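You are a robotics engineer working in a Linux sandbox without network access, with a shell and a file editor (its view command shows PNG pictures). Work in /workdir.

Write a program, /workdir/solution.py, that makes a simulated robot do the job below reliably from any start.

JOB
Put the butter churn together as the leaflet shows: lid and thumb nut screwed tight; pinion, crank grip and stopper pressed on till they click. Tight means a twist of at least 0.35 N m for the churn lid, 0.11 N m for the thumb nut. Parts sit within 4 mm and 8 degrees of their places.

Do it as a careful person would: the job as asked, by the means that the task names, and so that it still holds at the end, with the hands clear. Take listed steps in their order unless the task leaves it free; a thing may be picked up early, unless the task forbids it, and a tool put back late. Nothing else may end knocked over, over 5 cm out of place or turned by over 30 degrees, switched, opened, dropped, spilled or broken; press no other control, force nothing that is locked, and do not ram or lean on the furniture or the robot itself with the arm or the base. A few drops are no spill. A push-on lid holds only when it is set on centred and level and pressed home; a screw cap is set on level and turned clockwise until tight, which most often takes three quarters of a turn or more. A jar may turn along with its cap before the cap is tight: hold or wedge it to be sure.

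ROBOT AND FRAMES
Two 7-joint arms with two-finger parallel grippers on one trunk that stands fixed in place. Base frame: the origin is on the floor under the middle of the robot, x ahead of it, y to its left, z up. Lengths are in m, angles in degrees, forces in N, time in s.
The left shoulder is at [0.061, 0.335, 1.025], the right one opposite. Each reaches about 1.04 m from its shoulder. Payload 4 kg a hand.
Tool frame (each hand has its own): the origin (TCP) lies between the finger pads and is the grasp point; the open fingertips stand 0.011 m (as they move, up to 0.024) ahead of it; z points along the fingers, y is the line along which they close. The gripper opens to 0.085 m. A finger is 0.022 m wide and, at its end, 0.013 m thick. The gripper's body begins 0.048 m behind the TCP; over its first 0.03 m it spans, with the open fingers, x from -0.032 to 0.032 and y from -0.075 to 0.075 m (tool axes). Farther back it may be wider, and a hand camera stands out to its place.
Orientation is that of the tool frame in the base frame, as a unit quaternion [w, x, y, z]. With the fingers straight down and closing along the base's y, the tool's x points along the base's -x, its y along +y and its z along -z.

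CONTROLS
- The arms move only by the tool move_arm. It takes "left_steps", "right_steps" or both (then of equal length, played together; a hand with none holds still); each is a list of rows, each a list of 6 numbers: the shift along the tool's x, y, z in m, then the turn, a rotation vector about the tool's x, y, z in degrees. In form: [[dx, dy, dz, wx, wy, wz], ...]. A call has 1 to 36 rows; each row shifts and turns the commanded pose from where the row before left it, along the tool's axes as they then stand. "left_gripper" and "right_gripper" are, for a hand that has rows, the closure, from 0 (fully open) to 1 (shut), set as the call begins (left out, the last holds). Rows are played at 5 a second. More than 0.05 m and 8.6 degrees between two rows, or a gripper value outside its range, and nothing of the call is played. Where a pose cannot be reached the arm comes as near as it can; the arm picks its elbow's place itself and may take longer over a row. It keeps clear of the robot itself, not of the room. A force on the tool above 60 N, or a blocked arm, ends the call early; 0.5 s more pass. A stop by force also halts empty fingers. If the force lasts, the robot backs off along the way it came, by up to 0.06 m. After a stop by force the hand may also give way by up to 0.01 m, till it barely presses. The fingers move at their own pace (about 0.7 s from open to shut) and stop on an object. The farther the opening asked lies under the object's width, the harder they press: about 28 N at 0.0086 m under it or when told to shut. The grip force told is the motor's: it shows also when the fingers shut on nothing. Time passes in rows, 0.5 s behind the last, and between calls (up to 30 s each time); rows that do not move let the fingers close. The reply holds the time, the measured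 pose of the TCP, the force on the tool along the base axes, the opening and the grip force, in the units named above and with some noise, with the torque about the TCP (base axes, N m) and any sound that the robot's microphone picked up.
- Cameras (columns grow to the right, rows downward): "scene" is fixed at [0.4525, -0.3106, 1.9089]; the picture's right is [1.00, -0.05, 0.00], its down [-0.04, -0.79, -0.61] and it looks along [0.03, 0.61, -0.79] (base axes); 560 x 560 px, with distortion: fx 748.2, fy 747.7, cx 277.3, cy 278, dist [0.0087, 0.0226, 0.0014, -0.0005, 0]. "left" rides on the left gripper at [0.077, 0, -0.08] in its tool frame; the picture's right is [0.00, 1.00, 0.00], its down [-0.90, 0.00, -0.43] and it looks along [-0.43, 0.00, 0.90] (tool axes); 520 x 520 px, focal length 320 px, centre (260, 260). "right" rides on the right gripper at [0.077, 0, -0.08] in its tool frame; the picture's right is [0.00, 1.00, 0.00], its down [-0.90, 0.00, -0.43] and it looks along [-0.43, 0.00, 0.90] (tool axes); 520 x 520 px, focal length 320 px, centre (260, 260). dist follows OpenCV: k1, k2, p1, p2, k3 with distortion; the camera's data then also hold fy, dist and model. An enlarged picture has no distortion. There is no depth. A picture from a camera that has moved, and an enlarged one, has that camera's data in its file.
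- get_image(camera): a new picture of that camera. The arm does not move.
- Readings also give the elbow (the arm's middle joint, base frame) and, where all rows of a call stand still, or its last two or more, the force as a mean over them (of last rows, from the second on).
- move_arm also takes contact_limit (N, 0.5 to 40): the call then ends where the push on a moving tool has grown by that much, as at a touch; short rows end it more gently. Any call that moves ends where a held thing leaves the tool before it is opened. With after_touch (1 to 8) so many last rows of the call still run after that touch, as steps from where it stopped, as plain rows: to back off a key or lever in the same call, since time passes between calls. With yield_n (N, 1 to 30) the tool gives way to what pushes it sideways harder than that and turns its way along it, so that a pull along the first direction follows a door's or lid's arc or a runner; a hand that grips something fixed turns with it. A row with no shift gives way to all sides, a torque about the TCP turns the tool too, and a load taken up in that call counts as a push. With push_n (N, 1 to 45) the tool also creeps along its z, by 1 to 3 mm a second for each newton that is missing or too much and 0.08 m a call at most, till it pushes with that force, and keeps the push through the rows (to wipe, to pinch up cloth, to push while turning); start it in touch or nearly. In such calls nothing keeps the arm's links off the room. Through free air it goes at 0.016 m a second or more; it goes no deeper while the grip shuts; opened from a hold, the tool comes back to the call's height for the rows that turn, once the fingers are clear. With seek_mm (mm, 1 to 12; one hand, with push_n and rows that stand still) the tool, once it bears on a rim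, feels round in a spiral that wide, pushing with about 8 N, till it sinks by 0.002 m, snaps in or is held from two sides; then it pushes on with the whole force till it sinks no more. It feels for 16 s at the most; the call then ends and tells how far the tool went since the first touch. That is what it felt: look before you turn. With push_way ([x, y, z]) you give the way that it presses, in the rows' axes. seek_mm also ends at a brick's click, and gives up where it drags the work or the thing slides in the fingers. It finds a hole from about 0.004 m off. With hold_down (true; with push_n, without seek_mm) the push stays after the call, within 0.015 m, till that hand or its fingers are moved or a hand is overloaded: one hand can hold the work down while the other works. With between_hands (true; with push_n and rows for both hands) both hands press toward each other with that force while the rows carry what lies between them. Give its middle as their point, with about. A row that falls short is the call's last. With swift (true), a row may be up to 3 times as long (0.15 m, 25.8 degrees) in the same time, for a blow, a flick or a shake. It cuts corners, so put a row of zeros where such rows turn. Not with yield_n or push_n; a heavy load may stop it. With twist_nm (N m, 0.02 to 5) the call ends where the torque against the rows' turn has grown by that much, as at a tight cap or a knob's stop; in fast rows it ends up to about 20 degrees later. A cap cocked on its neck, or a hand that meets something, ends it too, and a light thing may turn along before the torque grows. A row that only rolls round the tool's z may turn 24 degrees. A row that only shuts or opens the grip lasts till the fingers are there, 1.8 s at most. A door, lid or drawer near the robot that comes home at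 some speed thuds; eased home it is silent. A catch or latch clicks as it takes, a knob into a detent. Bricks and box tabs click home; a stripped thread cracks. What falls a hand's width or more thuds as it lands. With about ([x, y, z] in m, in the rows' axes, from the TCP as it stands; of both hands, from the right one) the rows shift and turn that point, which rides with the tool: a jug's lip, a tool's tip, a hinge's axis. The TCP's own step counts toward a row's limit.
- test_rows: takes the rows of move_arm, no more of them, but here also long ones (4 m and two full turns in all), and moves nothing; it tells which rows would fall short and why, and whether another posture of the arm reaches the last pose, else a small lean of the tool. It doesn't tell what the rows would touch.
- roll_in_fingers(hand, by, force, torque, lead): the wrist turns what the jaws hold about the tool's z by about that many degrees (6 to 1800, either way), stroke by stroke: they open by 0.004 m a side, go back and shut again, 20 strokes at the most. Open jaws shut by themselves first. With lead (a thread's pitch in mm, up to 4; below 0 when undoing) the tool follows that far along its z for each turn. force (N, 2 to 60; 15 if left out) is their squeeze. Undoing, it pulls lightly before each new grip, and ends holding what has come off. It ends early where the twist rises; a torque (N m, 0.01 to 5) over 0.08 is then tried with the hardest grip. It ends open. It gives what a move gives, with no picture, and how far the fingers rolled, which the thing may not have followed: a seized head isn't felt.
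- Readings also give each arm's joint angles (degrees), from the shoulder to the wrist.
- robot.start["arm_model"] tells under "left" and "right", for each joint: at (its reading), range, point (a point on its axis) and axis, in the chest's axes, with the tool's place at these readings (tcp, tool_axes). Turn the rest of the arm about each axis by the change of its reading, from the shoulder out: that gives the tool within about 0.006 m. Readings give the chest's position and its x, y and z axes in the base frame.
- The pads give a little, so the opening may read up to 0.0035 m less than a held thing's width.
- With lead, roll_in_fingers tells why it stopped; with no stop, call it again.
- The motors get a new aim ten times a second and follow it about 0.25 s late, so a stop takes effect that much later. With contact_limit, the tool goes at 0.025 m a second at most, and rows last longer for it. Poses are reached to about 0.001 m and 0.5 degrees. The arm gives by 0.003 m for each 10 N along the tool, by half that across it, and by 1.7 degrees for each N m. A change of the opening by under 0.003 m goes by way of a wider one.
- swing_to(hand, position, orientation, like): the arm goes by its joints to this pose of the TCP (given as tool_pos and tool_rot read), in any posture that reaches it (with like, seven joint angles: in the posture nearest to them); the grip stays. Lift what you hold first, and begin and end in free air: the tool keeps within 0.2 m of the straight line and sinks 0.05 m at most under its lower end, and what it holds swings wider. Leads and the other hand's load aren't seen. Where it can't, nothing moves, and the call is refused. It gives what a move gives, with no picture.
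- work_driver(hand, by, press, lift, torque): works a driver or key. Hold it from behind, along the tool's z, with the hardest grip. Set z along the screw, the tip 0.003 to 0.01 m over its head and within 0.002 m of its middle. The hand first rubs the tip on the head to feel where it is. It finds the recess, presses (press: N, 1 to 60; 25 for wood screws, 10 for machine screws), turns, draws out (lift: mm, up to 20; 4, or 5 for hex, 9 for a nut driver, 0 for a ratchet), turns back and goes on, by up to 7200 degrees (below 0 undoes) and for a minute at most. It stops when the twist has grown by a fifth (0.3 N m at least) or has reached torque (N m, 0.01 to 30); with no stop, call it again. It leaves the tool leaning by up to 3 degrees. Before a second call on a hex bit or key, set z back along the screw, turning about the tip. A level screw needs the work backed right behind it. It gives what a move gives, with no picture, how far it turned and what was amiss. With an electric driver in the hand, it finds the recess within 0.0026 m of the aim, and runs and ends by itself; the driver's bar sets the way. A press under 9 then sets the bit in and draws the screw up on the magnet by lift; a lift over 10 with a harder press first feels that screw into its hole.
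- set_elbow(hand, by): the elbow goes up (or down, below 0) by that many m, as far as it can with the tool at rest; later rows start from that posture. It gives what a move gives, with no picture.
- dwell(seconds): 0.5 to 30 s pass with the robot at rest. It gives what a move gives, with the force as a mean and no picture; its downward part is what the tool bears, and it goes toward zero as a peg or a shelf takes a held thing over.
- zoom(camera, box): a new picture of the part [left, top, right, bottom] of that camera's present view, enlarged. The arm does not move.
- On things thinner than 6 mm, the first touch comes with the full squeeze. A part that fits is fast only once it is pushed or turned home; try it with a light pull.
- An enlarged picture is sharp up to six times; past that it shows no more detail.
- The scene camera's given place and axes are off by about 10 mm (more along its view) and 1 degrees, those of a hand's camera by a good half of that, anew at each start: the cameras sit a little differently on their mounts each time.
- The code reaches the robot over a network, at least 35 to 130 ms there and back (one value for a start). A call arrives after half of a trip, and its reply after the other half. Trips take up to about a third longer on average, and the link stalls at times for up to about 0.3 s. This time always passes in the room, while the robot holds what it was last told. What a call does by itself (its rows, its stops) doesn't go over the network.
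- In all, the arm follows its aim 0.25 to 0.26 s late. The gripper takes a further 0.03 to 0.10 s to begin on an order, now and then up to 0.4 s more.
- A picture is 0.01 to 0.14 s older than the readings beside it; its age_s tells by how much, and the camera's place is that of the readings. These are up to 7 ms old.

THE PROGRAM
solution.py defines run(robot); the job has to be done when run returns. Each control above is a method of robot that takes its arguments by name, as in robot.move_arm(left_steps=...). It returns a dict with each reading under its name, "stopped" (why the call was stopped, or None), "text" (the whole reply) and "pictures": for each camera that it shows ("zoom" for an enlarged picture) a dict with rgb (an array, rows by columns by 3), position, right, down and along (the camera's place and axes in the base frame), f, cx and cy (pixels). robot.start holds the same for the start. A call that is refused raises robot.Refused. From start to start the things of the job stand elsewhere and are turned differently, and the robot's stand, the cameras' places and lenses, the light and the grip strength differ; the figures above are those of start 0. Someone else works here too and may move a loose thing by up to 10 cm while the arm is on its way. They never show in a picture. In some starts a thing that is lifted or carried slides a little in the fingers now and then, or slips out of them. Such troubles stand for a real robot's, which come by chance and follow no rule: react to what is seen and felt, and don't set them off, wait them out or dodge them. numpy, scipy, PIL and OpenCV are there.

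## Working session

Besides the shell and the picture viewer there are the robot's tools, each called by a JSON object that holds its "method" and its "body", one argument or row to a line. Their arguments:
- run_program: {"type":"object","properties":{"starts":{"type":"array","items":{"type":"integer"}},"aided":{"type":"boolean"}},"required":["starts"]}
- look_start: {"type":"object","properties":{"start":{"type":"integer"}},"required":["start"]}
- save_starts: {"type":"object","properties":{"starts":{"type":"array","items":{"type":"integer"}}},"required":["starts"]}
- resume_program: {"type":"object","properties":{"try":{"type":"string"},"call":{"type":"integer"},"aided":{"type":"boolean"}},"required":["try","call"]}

Start 0 reads:
t: 0.0
left_tool_pos: [0.4272, 0.5044, 1.1143]
left_tool_rot: [0.0, 0.0, 1.0, 0.0]
left_ft_force: [0.8, 0.6, -1.1]
left_wrist_torque: [-0.04, 0.0, -0.03]
left_opening: 0.0852
left_finger_force: 0.1
left_joint angles: [10.7, 15.4, 49.6, 80.7, -11.7, 89.3, -141.9]
left_elbow: [0.1756, 0.3159, 1.4264]
right_tool_pos: [0.3735, 0.0445, 1.0483]
right_tool_rot: [0.0, 0.0, 1.0, 0.0]
right_ft_force: [-0.4, -0.7, -0.8]
right_wrist_torque: [-0.02, -0.04, 0.03]
right_opening: 0.0852
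right_finger_force: 0.0
right_joint angles: [50.8, 25.0, 1.5, 73.9, -0.6, 81.2, 130.6]
right_elbow: [0.1752, -0.1967, 1.407]
chest position: [-0.0, -0.0, 1.025]
chest axes: [[1.0, -0.0002, 0.0], [0.0002, 1.0, 0.0], [0.0, 0.0, 1.0]]
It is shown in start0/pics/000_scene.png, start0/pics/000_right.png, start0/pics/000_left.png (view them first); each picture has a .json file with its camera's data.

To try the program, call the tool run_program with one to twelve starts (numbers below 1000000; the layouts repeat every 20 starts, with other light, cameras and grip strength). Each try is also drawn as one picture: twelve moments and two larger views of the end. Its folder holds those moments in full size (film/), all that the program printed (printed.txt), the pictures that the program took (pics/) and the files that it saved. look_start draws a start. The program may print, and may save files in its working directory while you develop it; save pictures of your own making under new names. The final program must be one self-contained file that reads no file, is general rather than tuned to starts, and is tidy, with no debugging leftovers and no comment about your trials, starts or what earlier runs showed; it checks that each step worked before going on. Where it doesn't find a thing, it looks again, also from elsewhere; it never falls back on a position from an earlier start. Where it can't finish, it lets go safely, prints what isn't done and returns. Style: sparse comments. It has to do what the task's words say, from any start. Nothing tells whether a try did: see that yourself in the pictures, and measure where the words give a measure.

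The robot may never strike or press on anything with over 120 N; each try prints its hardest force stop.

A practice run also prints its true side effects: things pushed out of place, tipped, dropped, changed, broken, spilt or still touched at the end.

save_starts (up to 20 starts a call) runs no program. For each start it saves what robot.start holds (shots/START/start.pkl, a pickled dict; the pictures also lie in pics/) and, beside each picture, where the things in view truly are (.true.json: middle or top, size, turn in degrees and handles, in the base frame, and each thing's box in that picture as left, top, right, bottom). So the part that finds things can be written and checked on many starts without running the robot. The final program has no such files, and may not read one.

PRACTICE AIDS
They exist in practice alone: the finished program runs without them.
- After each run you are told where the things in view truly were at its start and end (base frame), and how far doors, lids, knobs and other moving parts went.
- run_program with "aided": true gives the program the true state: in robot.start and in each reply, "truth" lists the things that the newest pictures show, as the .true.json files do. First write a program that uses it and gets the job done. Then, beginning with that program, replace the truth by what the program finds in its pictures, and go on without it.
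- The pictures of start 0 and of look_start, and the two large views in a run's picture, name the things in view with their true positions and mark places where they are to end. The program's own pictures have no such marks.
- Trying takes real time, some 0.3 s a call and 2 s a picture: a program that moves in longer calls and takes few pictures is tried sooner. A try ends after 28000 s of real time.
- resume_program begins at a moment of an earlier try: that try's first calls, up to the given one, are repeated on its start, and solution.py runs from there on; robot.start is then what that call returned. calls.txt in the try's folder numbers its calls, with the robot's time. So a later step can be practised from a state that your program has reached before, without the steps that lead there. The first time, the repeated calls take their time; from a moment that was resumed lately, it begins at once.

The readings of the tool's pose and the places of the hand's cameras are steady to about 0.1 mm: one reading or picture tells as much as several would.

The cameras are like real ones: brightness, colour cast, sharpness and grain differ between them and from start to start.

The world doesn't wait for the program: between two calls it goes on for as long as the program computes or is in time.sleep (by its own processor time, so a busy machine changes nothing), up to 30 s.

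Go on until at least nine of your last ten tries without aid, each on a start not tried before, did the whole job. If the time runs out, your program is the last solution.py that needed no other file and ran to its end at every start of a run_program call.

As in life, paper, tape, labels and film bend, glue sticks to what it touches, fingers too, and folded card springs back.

```bash
cd /workdir && ls -laR . | head -50 && cat start0/pics/*.json && nproc && free -g && python3 -c "import cv2, scipy, numpy; print(cv2.__version__, scipy.__version__, numpy.__version__)"; python3 --version
```

```text
.:
total 16
drwxr-xr-x  4 agent agent 4096 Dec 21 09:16 .
drwxr-xr-x 22 root  root  4096 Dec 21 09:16 ..
drwxr-xr-x  2 agent agent 4096 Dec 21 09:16 pics
drwxr-xr-x  3 agent agent 4096 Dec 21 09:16 start0

./pics:
total 8
drwxr-xr-x 2 agent agent 4096 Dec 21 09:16 .
drwxr-xr-x 4 agent agent 4096 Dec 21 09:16 ..

./start0:
total 12
drwxr-xr-x 3 agent agent 4096 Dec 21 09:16 .
drwxr-xr-x 4 agent agent 4096 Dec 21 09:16 ..
drwxr-xr-x 2 agent agent 4096 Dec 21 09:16 pics

./start0/pics:
total 1112
drwxr-xr-x 2 agent agent   4096 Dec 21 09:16 .
drwxr-xr-x 3 agent agent   4096 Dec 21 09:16 ..
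-rw-r--r-- 1 agent agent    195 Jan  1  1970 000_left.json
-rw-r--r-- 1 agent agent 342737 Jan  1  1970 000_left.png
-rw-r--r-- 1 agent agent    196 Jan  1  1970 000_right.json
-rw-r--r-- 1 agent agent 355297 Jan  1  1970 000_right.png
-rw-r--r-- 1 agent agent    276 Jan  1  1970 000_scene.json
-rw-r--r-- 1 agent agent 414714 Jan  1  1970 000_scene.png
{"position": [0.3508, 0.5041, 1.1946], "right": [0.0017, 1.0, -0.0006], "down": [0.9033, -0.0013, 0.429], "along": [0.429, -0.0012, -0.9033], "f": 320.0, "cx": 260.0, "cy": 260.0, "age_s": 0.104}{"position": [0.2966, 0.0452, 1.1277], "right": [0.0012, 1.0, 0.0003], "down": [0.9032, -0.0012, 0.4292], "along": [0.4292, -0.0003, -0.9032], "f": 320.0, "cx": 260.0, "cy": 260.0, "age_s": 0.119}{"position": [0.4525, -0.3106, 1.9089], "right": [0.999, -0.0455, 0.0], "down": [-0.0359, -0.7884, -0.6141], "along": [0.0279, 0.6134, -0.7892], "f": 748.2, "cx": 277.3, "cy": 278.0, "fy": 747.7, "dist": [0.0087, 0.0226, 0.0014, -0.0005, 0], "model": "radial", "age_s": 0.107}2
               total        used        free      shared  buff/cache   available
Mem:               3           0           3           0           0           3
Swap:              0           0           0
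4.12.0 1.16.1 2.3.5
Python 3.13.15
```

View /workdir/start0/pics/000_scene.png

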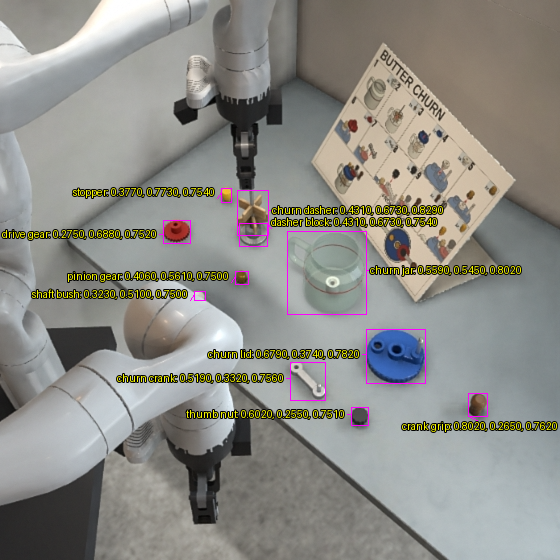

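View /workdir/start0/pics/000_right.png

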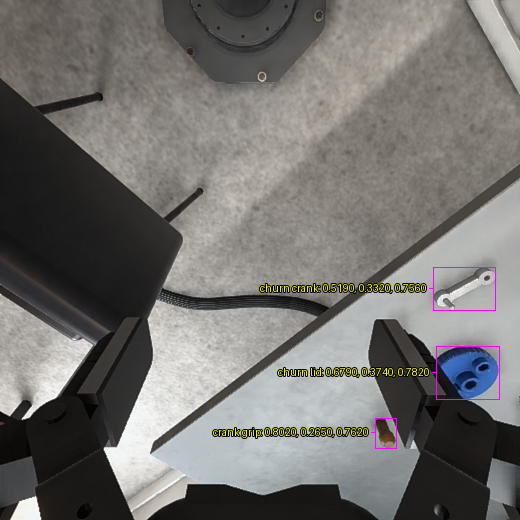

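View /workdir/start0/pics/000_left.png

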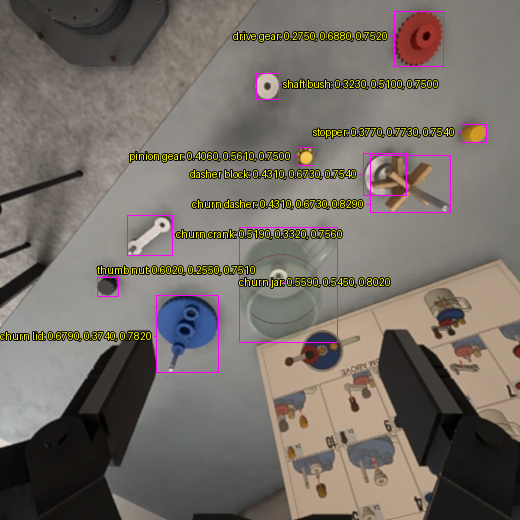

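{"method": "save_starts", "body": {
  "starts": [0,1,2,3,4,5,6,7,8,9,10,11,12,13,14,15,16,17,18,19]
}}

```text
shots/0: start.pkl, pics/000_scene.true.json, pics/000_right.true.json, pics/000_left.true.json
shots/1: start.pkl, pics/000_scene.true.json, pics/000_right.true.json, pics/000_left.true.json
shots/2: start.pkl, pics/000_scene.true.json, pics/000_right.true.json, pics/000_left.true.json
shots/3: start.pkl, pics/000_scene.true.json, pics/000_right.true.json, pics/000_left.true.json
shots/4: start.pkl, pics/000_scene.true.json, pics/000_right.true.json, pics/000_left.true.json
shots/5: start.pkl, pics/000_scene.true.json, pics/000_right.true.json, pics/000_left.true.json
shots/6: start.pkl, pics/000_scene.true.json, pics/000_right.true.json, pics/000_left.true.json
shots/7: start.pkl, pics/000_scene.true.json, pics/000_right.true.json, pics/000_left.true.json
shots/8: start.pkl, pics/000_scene.true.json, pics/000_right.true.json, pics/000_left.true.json
shots/9: start.pkl, pics/000_scene.true.json, pics/000_right.true.json, pics/000_left.true.json
shots/10: start.pkl, pics/000_scene.true.json, pics/000_right.true.json, pics/000_left.true.json
shots/11: start.pkl, pics/000_scene.true.json, pics/000_right.true.json, pics/000_left.true.json
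shots/12: start.pkl, pics/000_scene.true.json, pics/000_right.true.json, pics/000_left.true.json
shots/13: start.pkl, pics/000_scene.true.json, pics/000_right.true.json, pics/000_left.true.json
shots/14: start.pkl, pics/000_scene.true.json, pics/000_right.true.json, pics/000_left.true.json
shots/15: start.pkl, pics/000_scene.true.json, pics/000_right.true.json, pics/000_left.true.json
shots/16: start.pkl, pics/000_scene.true.json, pics/000_right.true.json, pics/000_left.true.json
shots/17: start.pkl, pics/000_scene.true.json, pics/000_right.true.json, pics/000_left.true.json
shots/18: start.pkl, pics/000_scene.true.json, pics/000_right.true.json, pics/000_left.true.json
shots/19: start.pkl, pics/000_scene.true.json, pics/000_right.true.json, pics/000_left.true.json
```

```bash
cd /workdir && ls shots/0 shots/0/pics && cat shots/0/pics/000_scene.true.json; echo; python3 -c "
import pickle
d=pickle.load(open('shots/0/start.pkl','rb'))
for k,v in d.items():
    if k=='pictures':
        for c,p in v.items():
            print(c,{a:(b if a!='rgb' else b.shape) for a,b in p.items()})
    else: print(k,':',v)
"
```

```text
shots/0:
pics
start.pkl

shots/0/pics:
000_left.json
000_left.png
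000_left.true.json
000_right.json
000_right.png
000_right.true.json
000_scene.json
000_scene.png
000_scene.true.json
{"time_s": 0.0, "things": [{"name": "churn jar", "centre": [0.559, 0.545, 0.802], "size": [0.165, 0.112, 0.125], "yaw": -41.0, "tilt": 0, "foot_top_z": [0.74, 0.865], "box": [287, 231, 366, 314]}, {"name": "churn dasher", "centre": [0.431, 0.673, 0.829], "size": [0.062, 0.062, 0.162], "yaw": 10.0, "tilt": 0, "foot_top_z": [0.748, 0.91], "box": [237, 190, 268, 235]}, {"name": "shaft bush", "centre": [0.323, 0.51, 0.75], "size": [0.027, 0.026, 0.02], "yaw": 50.0, "tilt": 0, "foot_top_z": [0.74, 0.76], "box": [194, 291, 205, 300]}, {"name": "drive gear", "centre": [0.275, 0.688, 0.752], "size": [0.05, 0.05, 0.025], "yaw": 51.0, "tilt": 0, "foot_top_z": [0.74, 0.765], "box": [163, 220, 190, 243]}, {"name": "churn crank", "centre": [0.519, 0.332, 0.756], "size": [0.082, 0.022, 0.032], "yaw": -53.0, "tilt": 0, "foot_top_z": [0.74, 0.772], "box": [290, 362, 325, 400]}, {"name": "churn lid", "centre": [0.679, 0.374, 0.782], "size": [0.102, 0.102, 0.085], "yaw": -22.0, "tilt": 0, "foot_top_z": [0.74, 0.825], "box": [366, 329, 425, 383]}, {"name": "pinion gear", "centre": [0.406, 0.561, 0.75], "size": [0.019, 0.019, 0.02], "yaw": 73.0, "tilt": 0, "foot_top_z": [0.74, 0.76], "box": [235, 271, 248, 284]}, {"name": "thumb nut", "centre": [0.602, 0.255, 0.751], "size": [0.028, 0.028, 0.022], "yaw": 55.0, "tilt": 0, "foot_top_z": [0.74, 0.762], "box": [351, 407, 368, 425]}, {"name": "crank grip", "centre": [0.802, 0.265, 0.762], "size": [0.026, 0.026, 0.044], "yaw": 57.0, "tilt": 0, "foot_top_z": [0.74, 0.784], "box": [468, 393, 487, 416]}, {"name": "stopper", "centre": [0.377, 0.773, 0.754], "size": [0.021, 0.021, 0.028], "yaw": 35.0, "tilt": 0, "foot_top_z": [0.74, 0.768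], "box": [221, 188, 231, 202]}, {"name": "dasher block", "centre": [0.431, 0.673, 0.754], "size": [0.056, 0.056, 0.028], "yaw": 10.0, "tilt": 0, "foot_top_z": [0.74, 0.768], "box": [239, 223, 267, 246]}]}
stopped : None
text : t: 0.0
left_tool_pos: [0.4272, 0.5044, 1.1143]
left_tool_rot: [0.0, 0.0, 1.0, 0.0]
left_ft_force: [0.8, 0.6, -1.1]
left_wrist_torque: [-0.04, 0.0, -0.03]
left_opening: 0.0852
left_finger_force: 0.1
left_joint angles: [10.7, 15.4, 49.6, 80.7, -11.7, 89.3, -141.9]
left_elbow: [0.1756, 0.3159, 1.4264]
right_tool_pos: [0.3735, 0.0445, 1.0483]
right_tool_rot: [0.0, 0.0, 1.0, 0.0]
right_ft_force: [-0.4, -0.7, -0.8]
right_wrist_torque: [-0.02, -0.04, 0.03]
right_opening: 0.0852
right_finger_force: 0.0
right_joint angles: [50.8, 25.0, 1.5, 73.9, -0.6, 81.2, 130.6]
right_elbow: [0.1752, -0.1967, 1.407]
chest position: [-0.0, -0.0, 1.025]
chest axes: [[1.0, -0.0002, 0.0], [0.0002, 1.0, 0.0], [0.0, 0.0, 1.0]]
t : 0.0
left_tool_pos : [0.4272, 0.5044, 1.1143]
left_tool_rot : [0.0, 0.0, 1.0, 0.0]
left_ft_force : [0.8, 0.6, -1.1]
left_wrist_torque : [-0.04, 0.0, -0.03]
left_opening : 0.0852
left_finger_force : 0.1
left_joint angles : [10.7, 15.4, 49.6, 80.7, -11.7, 89.3, -141.9]
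left_elbow : [0.1756, 0.3159, 1.4264]
right_tool_pos : [0.3735, 0.0445, 1.0483]
right_tool_rot : [0.0, 0.0, 1.0, 0.0]
right_ft_force : [-0.4, -0.7, -0.8]
right_wrist_torque : [-0.02, -0.04, 0.03]
right_opening : 0.0852
right_finger_force : 0.0
right_joint angles : [50.8, 25.0, 1.5, 73.9, -0.6, 81.2, 130.6]
right_elbow : [0.1752, -0.1967, 1.407]
chest position : [-0.0, -0.0, 1.025]
chest axes : [[1.0, -0.0002, 0.0], [0.0002, 1.0, 0.0], [0.0, 0.0, 1.0]]
scene {'position': array([ 0.4525, -0.3106,  1.9089]), 'right': array([ 0.999 , -0.0455,  0.    ]), 'down': array([-0.0359, -0.7884, -0.6141]), 'along': array([ 0.0279,  0.6134, -0.7892]), 'f': 748.2, 'cx': 277.3, 'cy': 278.0, 'fy': 747.7, 'dist': array([ 0.0087,  0.0226,  0.0014, -0.0005,  0.    ]), 'model': 'radial', 'age_s': 0.107, 'rgb': (560, 560, 3)}
right {'position': array([0.2966, 0.0452, 1.1277]), 'right': array([1.2e-03, 1.0e+00, 3.0e-04]), 'down': array([ 0.9032, -0.0012,  0.4292]), 'along': array([ 4.292e-01, -3.000e-04, -9.032e-01]), 'f': 320.0, 'cx': 260.0, 'cy': 260.0, 'age_s': 0.119, 'rgb': (520, 520, 3)}
left {'position': array([0.3508, 0.5041, 1.1946]), 'right': array([ 1.7e-03,  1.0e+00, -6.0e-04]), 'down': array([ 0.9033, -0.0013,  0.429 ]), 'along': array([ 0.429 , -0.0012, -0.9033]), 'f': 320.0, 'cx': 260.0, 'cy': 260.0, 'age_s': 0.104, 'rgb': (520, 520, 3)}
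arm_model : {'left': {'at': [10.67, 15.37, 49.65, 80.66, -11.68, 89.28, -141.89], 'range': [[-175.0, 175.0], [-126.0, 126.0], [-175.0, 175.0], [2.0, 145.0], [-175.0, 175.0], [-117.0, 117.0], [-175.0, 175.0]], 'point': [[0.06, 0.33, -0.1284], [0.061, 0.3353, 0.0], [0.117, 0.3312, 0.2029], [0.1756, 0.316, 0.4044], [0.3435, 0.4397, 0.4005], [0.4269, 0.5049, 0.3991], [0.427, 0.5047, 0.2317]], 'axis': [[0.0, 0.0, -1.0], [0.1851, 0.9827, 0.0], [0.2605, -0.0491, 0.9642], [-0.6023, 0.7723, 0.202], [0.7869, 0.617, -0.0128], [-0.617, 0.7869, -0.0004], [0.0001, -0.0005, -1.0]], 'slides': [False, False, False, False, False, False, False], 'tcp': [0.427, 0.5046, 0.0896], 'tool_axes': [[-1.0, 0.0002, -0.0001], [0.0002, 1.0, -0.0005], [0.0001, -0.0005, -1.0]]}, 'right': {'at': [50.81, 24.96, 1.46, 73.87, -0.62, 81.16, 130.59], 'range': [[-175.0, 175.0], [-126.0, 126.0], [-175.0, 175.0], [2.0, 145.0], [-175.0, 175.0], [-117.0, 117.0], [-175.0, 175.0]], 'point': [[0.06, -0.33, -0.1284], [0.0642, -0.3334, 0.0], [0.1252, -0.2686, 0.1907], [0.1765, -0.1957, 0.3814], [0.3057, -0.0352, 0.3494], [0.3737, 0.0444, 0.3331], [0.3736, 0.0446, 0.1657]], 'axis': [[0.0, 0.0, 1.0], [-0.7751, 0.6319, 0.0], [-0.2666, -0.3271, -0.9066], [-0.7602, 0.6496, -0.0107], [-0.6432, -0.7502, 0.1534], [-0.7592, 0.6509, 0.0], [-0.0002, -0.0002, 1.0]], 'slides': [False, False, False, False, False, False, False], 'tcp': [0.3736, 0.0446, 0.0236], 'tool_axes': [[-1.0, 0.0002, -0.0002], [0.0002, 1.0, 0.0002], [0.0002, 0.0002, -1.0]]}}
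```

```bash
cd /workdir && mkdir -p v && python3 -c "
import cv2, numpy as np
for k in range(0,20,6):
    ims=[cv2.imread(f'shots/{i}/pics/000_scene.png') for i in range(k,min(k+6,20))]
    while len(ims)<6: ims.append(np.zeros_like(ims[0]))
    cv2.imwrite(f'v/scenes{k}.png',np.vstack([np.hstack(ims[:3]),np.hstack(ims[3:])]))
"
```

```text
(no output)
```

View /workdir/v/scenes0.png

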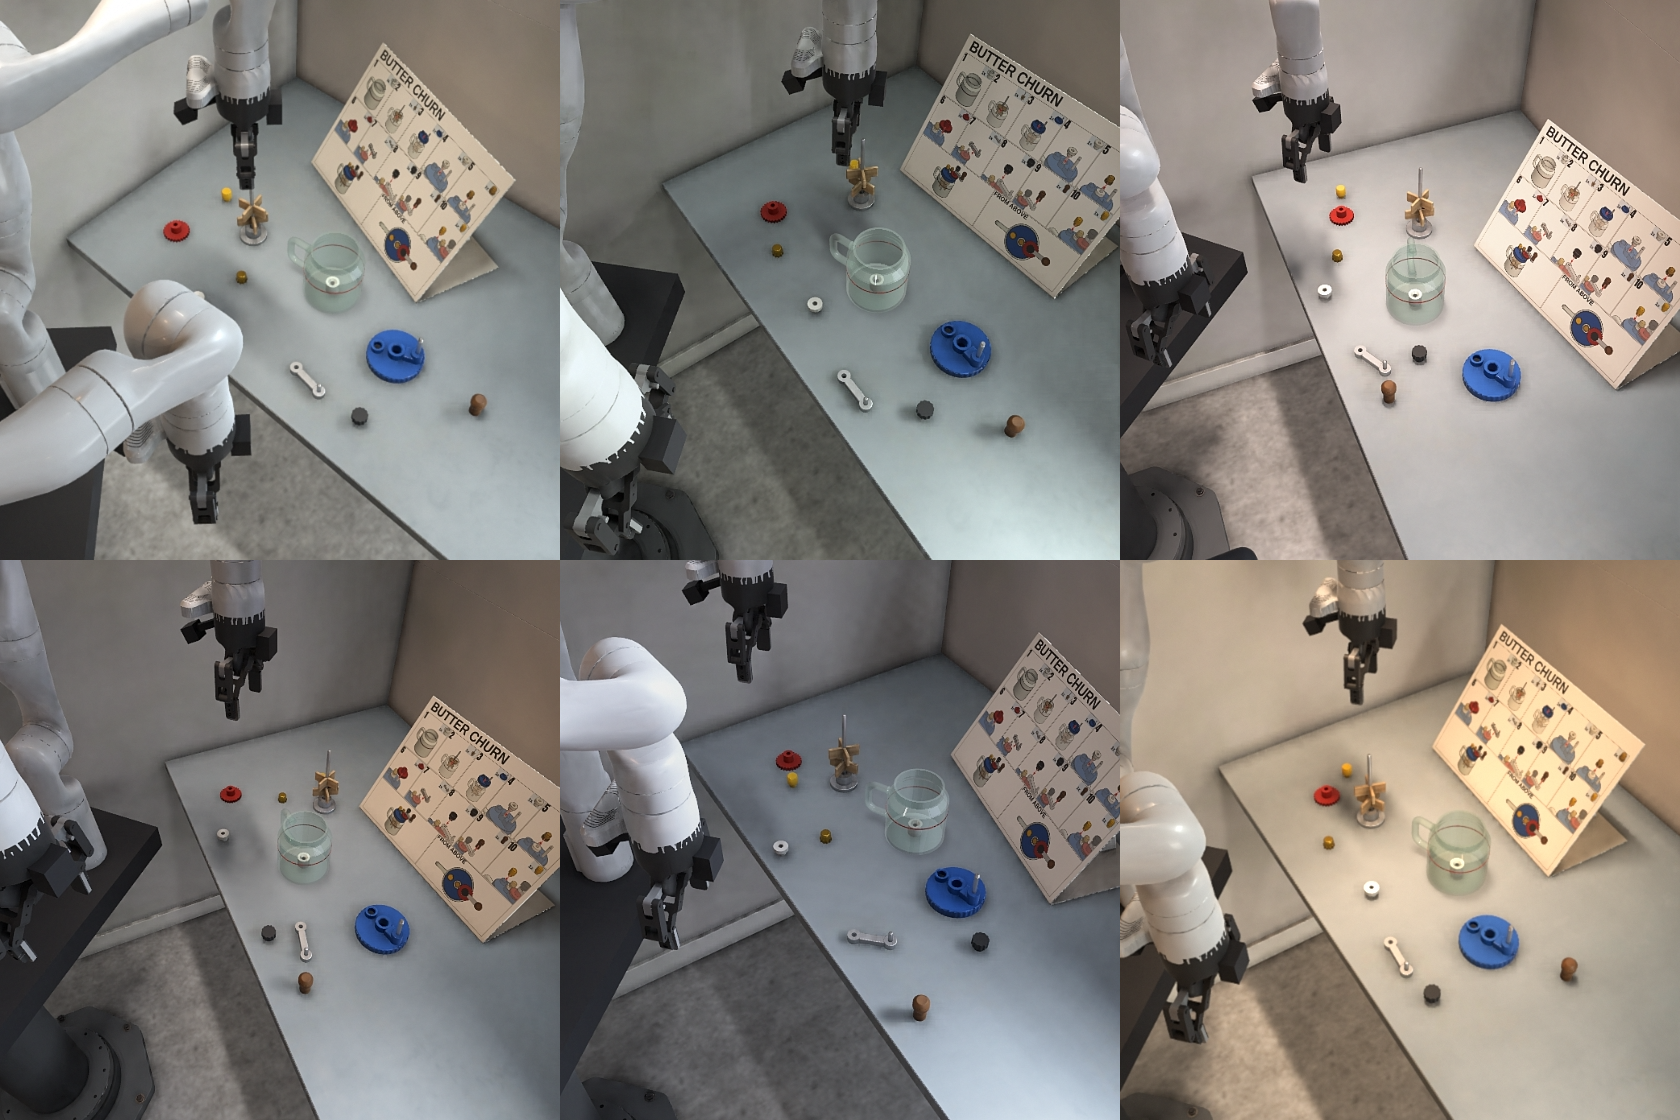

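```bash
cd /workdir && python3 -c "
import json,pickle
for i in range(20):
    d=pickle.load(open(f'shots/{i}/start.pkl','rb'))
    T={}
    for c in ['scene','left','right']:
        for t in json.load(open(f'shots/{i}/pics/000_{c}.true.json'))['things']: T[t['name']]=t
    print(i,d['left_tool_pos'],d['right_tool_pos'],d['chest position'],d['pictures']['scene']['position'])
    for n,t in T.items(): print('    ',n,t['centre'],t['size'],t['yaw'],t['tilt']) if i<3 else None
"
```

```text
0 [0.4272, 0.5044, 1.1143] [0.3735, 0.0445, 1.0483] [-0.0, -0.0, 1.025] [ 0.4525 -0.3106  1.9089]
     churn jar [0.559, 0.545, 0.802] [0.165, 0.112, 0.125] -41.0 0
     churn dasher [0.431, 0.673, 0.829] [0.062, 0.062, 0.162] 10.0 0
     shaft bush [0.323, 0.51, 0.75] [0.027, 0.026, 0.02] 50.0 0
     drive gear [0.275, 0.688, 0.752] [0.05, 0.05, 0.025] 51.0 0
     churn crank [0.519, 0.332, 0.756] [0.082, 0.022, 0.032] -53.0 0
     churn lid [0.679, 0.374, 0.782] [0.102, 0.102, 0.085] -22.0 0
     pinion gear [0.406, 0.561, 0.75] [0.019, 0.019, 0.02] 73.0 0
     thumb nut [0.602, 0.255, 0.751] [0.028, 0.028, 0.022] 55.0 0
     crank grip [0.802, 0.265, 0.762] [0.026, 0.026, 0.044] 57.0 0
     stopper [0.377, 0.773, 0.754] [0.021, 0.021, 0.028] 35.0 0
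     dasher block [0.431, 0.673, 0.754] [0.056, 0.056, 0.028] 10.0 0
1 [0.4698, 0.5876, 1.0155] [0.3756, 0.0168, 1.1074] [-0.0001, -0.0001, 1.0248] [ 0.5769 -0.1023  1.6599]
     churn jar [0.516, 0.508, 0.802] [0.165, 0.112, 0.125] -27.0 0
     churn dasher [0.478, 0.706, 0.829] [0.062, 0.062, 0.162] 63.0 0
     shaft bush [0.437, 0.431, 0.75] [0.027, 0.026, 0.02] 46.0 0
     drive gear [0.308, 0.642, 0.752] [0.05, 0.05, 0.025] 51.0 0
     churn crank [0.533, 0.284, 0.756] [0.082, 0.022, 0.032] -44.0 0
     churn lid [0.701, 0.391, 0.782] [0.102, 0.102, 0.085] -45.0 0
     pinion gear [0.339, 0.543, 0.75] [0.019, 0.019, 0.02] 77.0 0
     thumb nut [0.651, 0.267, 0.751] [0.028, 0.028, 0.022] 40.0 0
     crank grip [0.79, 0.261, 0.762] [0.026, 0.026, 0.044] 10.0 0
     stopper [0.451, 0.785, 0.754] [0.021, 0.021, 0.028] 11.0 0
     dasher block [0.478, 0.706, 0.754] [0.056, 0.056, 0.028] 63.0 0
     churn leaflet [0.769, 0.737, 0.873] [0.42, 0.193, 0.265] -41.0 0
2 [0.3461, 0.481, 1.0267] [0.3712, 0.0621, 1.0489] [0.0001, 0.0, 1.0248] [ 0.866  -0.3541  1.805 ]
     churn jar [0.533, 0.497, 0.802] [0.165, 0.112, 0.125] -62.0 0
     churn dasher [0.475, 0.668, 0.829] [0.062, 0.062, 0.162] 35.0 0
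     shaft bush [0.375, 0.423, 0.75] [0.027, 0.026, 0.02] 69.0 0
     drive gear [0.305, 0.639, 0.752] [0.05, 0.05, 0.025] 49.0 0
     churn crank [0.527, 0.314, 0.756] [0.082, 0.022, 0.032] -18.0 0
     churn lid [0.735, 0.368, 0.782] [0.102, 0.102, 0.085] -18.0 0
     pinion gear [0.352, 0.524, 0.75] [0.019, 0.019, 0.02] 44.0 0
     thumb nut [0.601, 0.357, 0.751] [0.028, 0.028, 0.022] 57.0 0
     crank grip [0.585, 0.256, 0.762] [0.026, 0.026, 0.044] 69.0 0
     stopper [0.275, 0.698, 0.754] [0.021, 0.021, 0.028] 52.0 0
     dasher block [0.475, 0.668, 0.754] [0.056, 0.056, 0.028] 35.0 0
3 [0.3993, 0.4836, 1.1227] [0.3755, 0.0248, 1.1081] [-0.0001, 0.0, 1.0248] [ 0.7107 -0.154   1.5519]
4 [0.3228, 0.4785, 1.1156] [0.3733, 0.0465, 1.046] [-0.0, 0.0001, 1.0248] [ 0.6777 -0.4411  1.7319]
5 [0.4, 0.6216, 1.0623] [0.3762, 0.0128, 1.0187] [0.0001, -0.0002, 1.0248] [ 0.6903 -0.3953  1.8272]
6 [0.4711, 0.5867, 1.0503] [0.3737, 0.0423, 1.0383] [-0.0001, -0.0, 1.0247] [ 0.5918 -0.4211  1.7746]
7 [0.3623, 0.5255, 1.0568] [0.3705, 0.0653, 0.9928] [-0.0002, -0.0002, 1.0248] [ 1.037  -0.1767  1.8116]
8 [0.3723, 0.5249, 1.0619] [0.375, 0.0255, 1.105] [-0.0, 0.0, 1.0248] [ 0.4749 -0.3397  1.3997]
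9 [0.439, 0.4796, 1.0521] [0.3748, 0.034, 1.0754] [-0.0, 0.0001, 1.0248] [ 0.915  -0.2657  1.8489]
10 [0.5243, 0.5642, 1.0226] [0.3736, 0.0435, 1.0431] [0.0, 0.0001, 1.0249] [ 0.7303 -0.1023  1.4981]
11 [0.3181, 0.493, 1.0735] [0.3762, 0.0018, 1.1177] [0.0, -0.0, 1.0249] [ 0.6642 -0.1733  1.562 ]
12 [0.4331, 0.6487, 1.0144] [0.3763, 0.0037, 1.0264] [-0.0, -0.0001, 1.0248] [ 0.521  -0.116   1.6557]
13 [0.4159, 0.5365, 1.1126] [0.376, 0.0158, 1.1161] [0.0, 0.0, 1.0248] [ 0.9702 -0.4061  1.7159]
14 [0.3898, 0.5577, 1.0191] [0.3749, 0.0341, 0.9929] [0.0, 0.0001, 1.0249] [ 0.7779 -0.2353  1.9356]
15 [0.4447, 0.495, 1.1089] [0.3706, 0.0652, 1.0409] [0.0, 0.0001, 1.0248] [ 0.6844 -0.2039  1.5447]
16 [0.4762, 0.5803, 1.0259] [0.3759, 0.0106, 1.084] [-0.0001, -0.0001, 1.0246] [ 0.7598 -0.2416  1.4535]
17 [0.378, 0.5363, 1.0529] [0.3759, 0.0116, 1.0744] [0.0001, -0.0001, 1.0246] [ 0.9344 -0.5751  1.5253]
18 [0.4364, 0.598, 1.0322] [0.3756, 0.0143, 1.0377] [-0.0001, -0.0001, 1.0248] [ 0.5803 -0.3837  1.8499]
19 [0.4863, 0.574, 1.0443] [0.3733, 0.0465, 0.9929] [-0.0001, 0.0001, 1.0248] [ 0.7644 -0.4293  1.7168]
```

```bash
cd /workdir && python3 -c "
import json,pickle,numpy as np
A={}
for i in range(20):
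    T={}
    for c in ['scene','left','right']:
        for t in json.load(open(f'shots/{i}/pics/000_{c}.true.json'))['things']: T[t['name']]=t
    for n,t in T.items(): A.setdefault(n,{})[i]=t
for n,d in A.items():
    print(n,len(d), list(d.values())[0]['size'], set(tuple(t['size']) for t in d.values()), set(tuple(t['foot_top_z']) for t in d.values()))
    print('   ',' '.join(f\"{i}:({t['centre'][0]:.2f},{t['centre'][1]:.2f},{t['yaw']:.0f})\" for i,t in d.items()))
"
cat > solution.py <<'E'
import numpy as np, cv2
def proj(p,X):
    d=np.array(X)-p['position']
    z=d@p['along']
    return p['cx']+p['f']*(d@p['right'])/z, p['cy']+p['f']*(d@p['down'])/z
def run(robot):
    s=robot.start
    print(s.keys()); print(s.get('truth'))
    p=s['pictures']['scene']
    for (x,y) in [(340,30),(420,30),(340,110),(420,110),(470,110),(340,190),(420,190),(470,190)]:
        r=robot.zoom(camera='scene',box=[x,y,x+90,y+90])
    print(r)
E
```

```text
churn jar 20 [0.165, 0.112, 0.125] {(0.165, 0.112, 0.125)} {(0.74, 0.865)}
    0:(0.56,0.55,-41) 1:(0.52,0.51,-27) 2:(0.53,0.50,-62) 3:(0.50,0.50,-43) 4:(0.56,0.54,-17) 5:(0.58,0.52,-26) 6:(0.50,0.51,-45) 7:(0.54,0.55,-22) 8:(0.55,0.51,-21) 9:(0.57,0.52,-57) 10:(0.56,0.52,-22) 11:(0.58,0.51,-38) 12:(0.48,0.51,-36) 13:(0.54,0.50,-31) 14:(0.54,0.54,-23) 15:(0.52,0.50,-17) 16:(0.51,0.53,-60) 17:(0.58,0.51,-51) 18:(0.55,0.50,-38) 19:(0.53,0.55,-56)
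churn dasher 20 [0.062, 0.062, 0.162] {(0.062, 0.062, 0.162)} {(0.748, 0.91)}
    0:(0.43,0.67,10) 1:(0.48,0.71,63) 2:(0.47,0.67,35) 3:(0.50,0.68,28) 4:(0.42,0.64,74) 5:(0.41,0.61,72) 6:(0.53,0.69,25) 7:(0.46,0.70,24) 8:(0.44,0.68,41) 9:(0.43,0.67,71) 10:(0.38,0.59,64) 11:(0.44,0.59,42) 12:(0.45,0.70,68) 13:(0.43,0.66,17) 14:(0.40,0.64,50) 15:(0.46,0.66,42) 16:(0.40,0.62,49) 17:(0.46,0.61,77) 18:(0.38,0.60,65) 19:(0.46,0.68,34)
shaft bush 20 [0.027, 0.026, 0.02] {(0.027, 0.026, 0.02)} {(0.74, 0.76)}
    0:(0.32,0.51,50) 1:(0.44,0.43,46) 2:(0.38,0.42,69) 3:(0.32,0.49,31) 4:(0.36,0.43,74) 5:(0.46,0.43,28) 6:(0.42,0.40,36) 7:(0.46,0.42,14) 8:(0.34,0.45,15) 9:(0.41,0.55,51) 10:(0.42,0.47,60) 11:(0.46,0.49,18) 12:(0.35,0.45,69) 13:(0.36,0.42,52) 14:(0.39,0.53,39) 15:(0.34,0.56,47) 16:(0.42,0.46,71) 17:(0.39,0.46,43) 18:(0.41,0.44,12) 19:(0.40,0.46,71)
drive gear 20 [0.05, 0.05, 0.025] {(0.05, 0.05, 0.025)} {(0.74, 0.765)}
    0:(0.28,0.69,51) 1:(0.31,0.64,51) 2:(0.30,0.64,49) 3:(0.28,0.62,40) 4:(0.30,0.68,55) 5:(0.30,0.65,33) 6:(0.39,0.64,78) 7:(0.26,0.61,49) 8:(0.31,0.64,23) 9:(0.27,0.62,43) 10:(0.29,0.71,40) 11:(0.32,0.64,66) 12:(0.24,0.56,51) 13:(0.36,0.60,43) 14:(0.28,0.59,37) 15:(0.37,0.63,52) 16:(0.28,0.60,24) 17:(0.29,0.63,31) 18:(0.23,0.62,68) 19:(0.25,0.63,75)
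churn crank 20 [0.082, 0.022, 0.032] {(0.082, 0.022, 0.032)} {(0.74, 0.772)}
    0:(0.52,0.33,-53) 1:(0.53,0.28,-44) 2:(0.53,0.31,-18) 3:(0.58,0.30,-61) 4:(0.56,0.27,3) 5:(0.54,0.30,-50) 6:(0.58,0.29,-39) 7:(0.55,0.29,-43) 8:(0.48,0.31,-21) 9:(0.47,0.36,-34) 10:(0.47,0.37,-35) 11:(0.47,0.37,-42) 12:(0.56,0.34,-55) 13:(0.45,0.37,-50) 14:(0.48,0.32,-32) 15:(0.62,0.34,-54) 16:(0.51,0.28,-34) 17:(0.44,0.40,-39) 18:(0.48,0.38,-32) 19:(0.51,0.31,-54)
churn lid 20 [0.102, 0.102, 0.085] {(0.102, 0.102, 0.085)} {(0.74, 0.825)}
    0:(0.68,0.37,-22) 1:(0.70,0.39,-45) 2:(0.73,0.37,-18) 3:(0.72,0.38,-35) 4:(0.68,0.41,-34) 5:(0.68,0.37,-27) 6:(0.71,0.42,-22) 7:(0.71,0.40,-20) 8:(0.68,0.37,3) 9:(0.69,0.34,-5) 10:(0.69,0.36,-20) 11:(0.71,0.35,3) 12:(0.70,0.42,-35) 13:(0.68,0.38,-36) 14:(0.69,0.36,-23) 15:(0.75,0.42,10) 16:(0.67,0.37,-56) 17:(0.68,0.38,-36) 18:(0.70,0.40,-30) 19:(0.69,0.35,-12)
pinion gear 20 [0.019, 0.019, 0.02] {(0.019, 0.019, 0.02)} {(0.74, 0.76)}
    0:(0.41,0.56,73) 1:(0.34,0.54,77) 2:(0.35,0.52,44) 3:(0.40,0.66,23) 4:(0.43,0.48,82) 5:(0.35,0.52,49) 6:(0.33,0.54,72) 7:(0.30,0.48,33) 8:(0.40,0.59,19) 9:(0.42,0.50,29) 10:(0.31,0.63,38) 11:(0.31,0.55,66) 12:(0.31,0.53,9) 13:(0.33,0.52,37) 14:(0.43,0.48,23) 15:(0.33,0.46,41) 16:(0.38,0.42,39) 17:(0.36,0.66,61) 18:(0.30,0.52,12) 19:(0.38,0.54,78)
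thumb nut 20 [0.028, 0.028, 0.022] {(0.028, 0.028, 0.022)} {(0.74, 0.762)}
    0:(0.60,0.26,55) 1:(0.65,0.27,40) 2:(0.60,0.36,57) 3:(0.52,0.29,30) 4:(0.73,0.31,8) 5:(0.61,0.24,29) 6:(0.53,0.25,47) 7:(0.62,0.33,79) 8:(0.58,0.28,50) 9:(0.59,0.22,35) 10:(0.65,0.24,68) 11:(0.62,0.28,54) 12:(0.64,0.26,31) 13:(0.60,0.23,82) 14:(0.56,0.29,55) 15:(0.61,0.24,51) 16:(0.66,0.24,66) 17:(0.66,0.27,62) 18:(0.66,0.30,52) 19:(0.59,0.26,48)
crank grip 20 [0.026, 0.026, 0.044] {(0.026, 0.026, 0.044)} {(0.74, 0.784)}
    0:(0.80,0.27,57) 1:(0.79,0.26,10) 2:(0.58,0.26,69) 3:(0.62,0.21,52) 4:(0.66,0.16,79) 5:(0.82,0.34,49) 6:(0.79,0.32,28) 7:(0.81,0.30,76) 8:(0.78,0.30,41) 9:(0.82,0.30,22) 10:(0.62,0.21,23) 11:(0.59,0.20,70) 12:(0.64,0.19,42) 13:(0.78,0.25,18) 14:(0.78,0.29,18) 15:(0.74,0.22,27) 16:(0.64,0.16,82) 17:(0.70,0.16,50) 18:(0.57,0.26,67) 19:(0.66,0.18,16)
stopper 20 [0.021, 0.021, 0.028] {(0.021, 0.021, 0.028)} {(0.74, 0.768)}
    0:(0.38,0.77,35) 1:(0.45,0.79,11) 2:(0.28,0.70,52) 3:(0.47,0.75,75) 4:(0.33,0.61,32) 5:(0.33,0.72,75) 6:(0.34,0.68,66) 7:(0.36,0.73,54) 8:(0.33,0.73,74) 9:(0.39,0.79,9) 10:(0.48,0.68,15) 11:(0.37,0.57,41) 12:(0.37,0.61,44) 13:(0.30,0.66,62) 14:(0.28,0.67,50) 15:(0.33,0.69,81) 16:(0.36,0.70,63) 17:(0.40,0.72,50) 18:(0.41,0.69,70) 19:(0.32,0.67,66)
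dasher block 20 [0.056, 0.056, 0.028] {(0.056, 0.056, 0.028)} {(0.74, 0.768)}
    0:(0.43,0.67,10) 1:(0.48,0.71,63) 2:(0.47,0.67,35) 3:(0.50,0.68,28) 4:(0.42,0.64,74) 5:(0.41,0.61,72) 6:(0.53,0.69,25) 7:(0.46,0.70,24) 8:(0.44,0.68,41) 9:(0.43,0.67,71) 10:(0.38,0.59,64) 11:(0.44,0.59,42) 12:(0.45,0.70,68) 13:(0.43,0.66,17) 14:(0.40,0.64,50) 15:(0.46,0.66,42) 16:(0.40,0.62,49) 17:(0.46,0.61,77) 18:(0.38,0.60,65) 19:(0.46,0.68,34)
churn leaflet 10 [0.42, 0.193, 0.265] {(0.42, 0.193, 0.265)} {(0.74, 1.005)}
    1:(0.77,0.74,-41) 5:(0.70,0.76,-47) 6:(0.74,0.76,-38) 8:(0.67,0.75,-57) 10:(0.68,0.69,-46) 12:(0.67,0.76,-50) 15:(0.67,0.77,-44) 16:(0.75,0.75,-51) 18:(0.81,0.60,-51) 19:(0.71,0.72,-51)
```

{"method": "look_start", "body": {
  "start": 1
}}

```text
t: 0.0
left_tool_pos: [0.4698, 0.5876, 1.0155]
left_tool_rot: [0.0, 0.0, 1.0, 0.0]
left_ft_force: [-0.2, 0.2, 0.2]
left_wrist_torque: [0.02, 0.05, 0.0]
left_opening: 0.0849
left_finger_force: 0.1
left_joint angles: [-16.7, 26.1, 24.6, 80.1, -10.9, 76.1, -138.3]
left_elbow: [0.2383, 0.3922, 1.4029]
right_tool_pos: [0.3756, 0.0168, 1.1074]
right_tool_rot: [0.0, 0.0, 1.0, 0.0]
right_ft_force: [-0.1, 0.1, 0.9]
right_wrist_torque: [-0.01, 0.02, -0.02]
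right_opening: 0.0851
right_finger_force: 0.0
right_joint angles: [49.1, 21.5, 2.5, 68.3, -0.9, 90.2, 133.2]
right_elbow: [0.1675, -0.2149, 1.4156]
chest position: [-0.0001, -0.0001, 1.0248]
chest axes: [[1.0, -0.0002, 0.0], [0.0002, 1.0, 0.0], [0.0, 0.0, 1.0]]
pictures: runs/002_start1/pics/000_scene.png, runs/002_start1/pics/000_right.png, runs/002_start1/pics/000_left.png
```

{"method": "run_program", "body": {
  "starts": [1],
  "aided": true
}}

```text
start 1: the program ran to its end; ended at 1 s after 8 calls; force stops 0; side effects: none; picture: runs/003_start1/film.png
truly, at the start (base frame, m): churn jar middle [0.516, 0.508, 0.802], turned -27.0 degrees; churn dasher middle [0.478, 0.706, 0.829], turned 63.0 degrees; shaft bush middle [0.437, 0.431, 0.75], turned 46.0 degrees; drive gear middle [0.308, 0.642, 0.752], turned 51.0 degrees; churn crank middle [0.533, 0.284, 0.756], turned -44.0 degrees; churn lid middle [0.701, 0.391, 0.782], turned -45.0 degrees; pinion gear middle [0.339, 0.543, 0.75], turned 77.0 degrees; thumb nut middle [0.651, 0.267, 0.751], turned 40.0 degrees; crank grip middle [0.79, 0.261, 0.762], turned 10.0 degrees; stopper middle [0.451, 0.785, 0.754], turned 11.0 degrees; dasher block middle [0.478, 0.706, 0.754], turned 63.0 degrees; churn leaflet middle [0.769, 0.737, 0.873], turned -41.0 degrees
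truly, at the end (base frame, m): churn jar middle [0.516, 0.508, 0.802], turned -27.0 degrees; churn dasher middle [0.478, 0.706, 0.829], turned 63.0 degrees; shaft bush middle [0.437, 0.431, 0.75], turned 46.0 degrees; drive gear middle [0.308, 0.642, 0.752], turned 51.0 degrees; churn crank middle [0.533, 0.284, 0.756], turned -44.0 degrees; churn lid middle [0.701, 0.391, 0.782], turned -45.0 degrees; pinion gear middle [0.339, 0.543, 0.75], turned 77.0 degrees; thumb nut middle [0.651, 0.267, 0.751], turned 40.0 degrees; crank grip middle [0.79, 0.261, 0.762], turned 10.0 degrees; stopper middle [0.451, 0.785, 0.754], turned 11.0 degrees; dasher block middle [0.478, 0.706, 0.754], turned 63.0 degrees; churn leaflet middle [0.769, 0.737, 0.873], turned -41.0 degrees
05, 0.025], 'yaw': 51.0, 'tilt': 0, 'foot_top_z': [0.74, 0.765]}, {'name': 'churn crank', 'centre': [0.533, 0.284, 0.756], 'size': [0.082, 0.022, 0.032], 'yaw': -44.0, 'tilt': 0, 'foot_top_z': [0.74, 0.772]}, {'name': 'churn lid', 'centre': [0.701, 0.391, 0.782], 'size': [0.102, 0.102, 0.085], 'yaw': -45.0, 'tilt': 0, 'foot_top_z': [0.74, 0.825]}, {'name': 'pinion gear', 'centre': [0.339, 0.543, 0.75], 'size': [0.019, 0.019, 0.02], 'yaw': 77.0, 'tilt': 0, 'foot_top_z': [0.74, 0.76]}, {'name': 'thumb nut', 'centre': [0.651, 0.267, 0.751], 'size': [0.028, 0.028, 0.022], 'yaw': 40.0, 'tilt': 0, 'foot_top_z': [0.74, 0.762]}, {'name': 'crank grip', 'centre': [0.79, 0.261, 0.762], 'size': [0.026, 0.026, 0.044], 'yaw': 10.0, 'tilt': 0, 'foot_top_z': [0.74, 0.784]}, {'name': 'stopper', 'centre': [0.451, 0.785, 0.754], 'size': [0.021, 0.021, 0.028], 'yaw': 11.0, 'tilt': 0, 'foot_top_z': [0.74, 0.768]}, {'name': 'dasher block', 'centre': [0.478, 0.706, 0.754], 'size': [0.056, 0.056, 0.028], 'yaw': 63.0, 'tilt': 0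, 'foot_top_z': [0.74, 0.768]}, {'name': 'churn leaflet', 'centre': [0.769, 0.737, 0.873], 'size': [0.42, 0.193, 0.265], 'yaw': -41.0, 'tilt': 0, 'foot_top_z': [0.74, 1.005]}], 'pictures': {'zoom': {'position': array([ 0.5769, -0.1023,  1.6599]), 'right': array([0.9849, 0.1734, 0.    ]), 'down': array([ 0.1427, -0.8104, -0.5683]), 'along': array([-0.0985,  0.5597, -0.8228]), 'f': 3637.5, 'cx': -1195.9, 'cy': 547.9, 'age_s': 0.037, 'rgb': array([[[ 45,  43,  40],
        [ 29,  25,  23],
        [ 50,  46,  43],
        ...,
        [151, 144, 134],
        [150, 143, 133],
        [147, 140, 130]],

       [[ 89,  85,  81],
        [ 71,  67,  64],
        [ 42,  39,  35],
        ...,
        [151, 144, 135],
        [149, 142, 132],
        [147, 140, 130]],

       [[ 78,  75,  70],
        [ 82,  77,  74],
        [ 83,  79,  75],
        ...,
        [151, 144, 134],
        [150, 143, 133],
        [146, 140, 129]],

       ...,

       [[ 23,  24,  23],
        [ 21,  22,  22],
        [ 20,  21,  20],
        ...,
        [ 84,  90,  88],
        [ 82,  88,  86],
        [ 84,  89,  87]],

       [[ 21,  22,  21],
        [ 22,  23,  23],
        [ 21,  22,  21],
        ...,
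        [ 83,  89,  86],
        [ 82,  88,  85],
        [ 82,  87,  84]],

       [[ 22,  23,  22],
        [ 21,  23,  22],
        [ 20,  21,  20],
        ...,
        [ 83,  89,  85],
        [ 81,  87,  84],
        [ 81,  87,  85]]], shape=(560, 560, 3), dtype=uint8)}}}
```

```bash
cd /workdir && ls -R runs/003_start1 | head -60; cat runs/003_start1/calls.txt | head; cat runs/003_start1/pics/001*.json; python3 -c "
import cv2,glob,numpy as np
fs=sorted(glob.glob('runs/003_start1/pics/*zoom*.png'));print(fs)
im=[cv2.imread(f) for f in fs]
cv2.imwrite('v/a.png',np.vstack([np.hstack([im[0],im[1],im[1]*0]),np.hstack(im[2:5])]))
cv2.imwrite('v/b.png',np.hstack(im[5:8]))
"
```

```text
runs/003_start1:
calls.txt
film
film.png
pics
printed.txt
solution.py

runs/003_start1/film:
00_0s.png
01_0s.png
02_0s.png
03_0s.png
04_0s.png
05_0s.png
06_1s.png
07_1s.png
08_1s.png
09_1s.png
10_1s.png
11_1s.png

runs/003_start1/pics:
000_left.json
000_left.png
000_right.json
000_right.png
000_scene.json
000_scene.png
001_zoom.json
001_zoom.png
002_zoom.json
002_zoom.png
003_zoom.json
003_zoom.png
004_zoom.json
004_zoom.png
005_zoom.json
005_zoom.png
006_zoom.json
006_zoom.png
007_zoom.json
007_zoom.png
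008_zoom.json
008_zoom.png
1 0.1 s zoom
2 0.2 s zoom
3 0.2 s zoom
4 0.3 s zoom
5 0.4 s zoom
6 0.5 s zoom
7 0.6 s zoom
8 0.7 s zoom
{"position": [0.5769, -0.1023, 1.6599], "right": [0.9849, 0.1734, 0.0], "down": [0.1427, -0.8104, -0.5683], "along": [-0.0985, 0.5597, -0.8228], "f": 3640.7, "cx": -390.3, "cy": 1544.2, "age_s": 0.029}['runs/003_start1/pics/001_zoom.png', 'runs/003_start1/pics/002_zoom.png', 'runs/003_start1/pics/003_zoom.png', 'runs/003_start1/pics/004_zoom.png', 'runs/003_start1/pics/005_zoom.png', 'runs/003_start1/pics/006_zoom.png', 'runs/003_start1/pics/007_zoom.png', 'runs/003_start1/pics/008_zoom.png']
```

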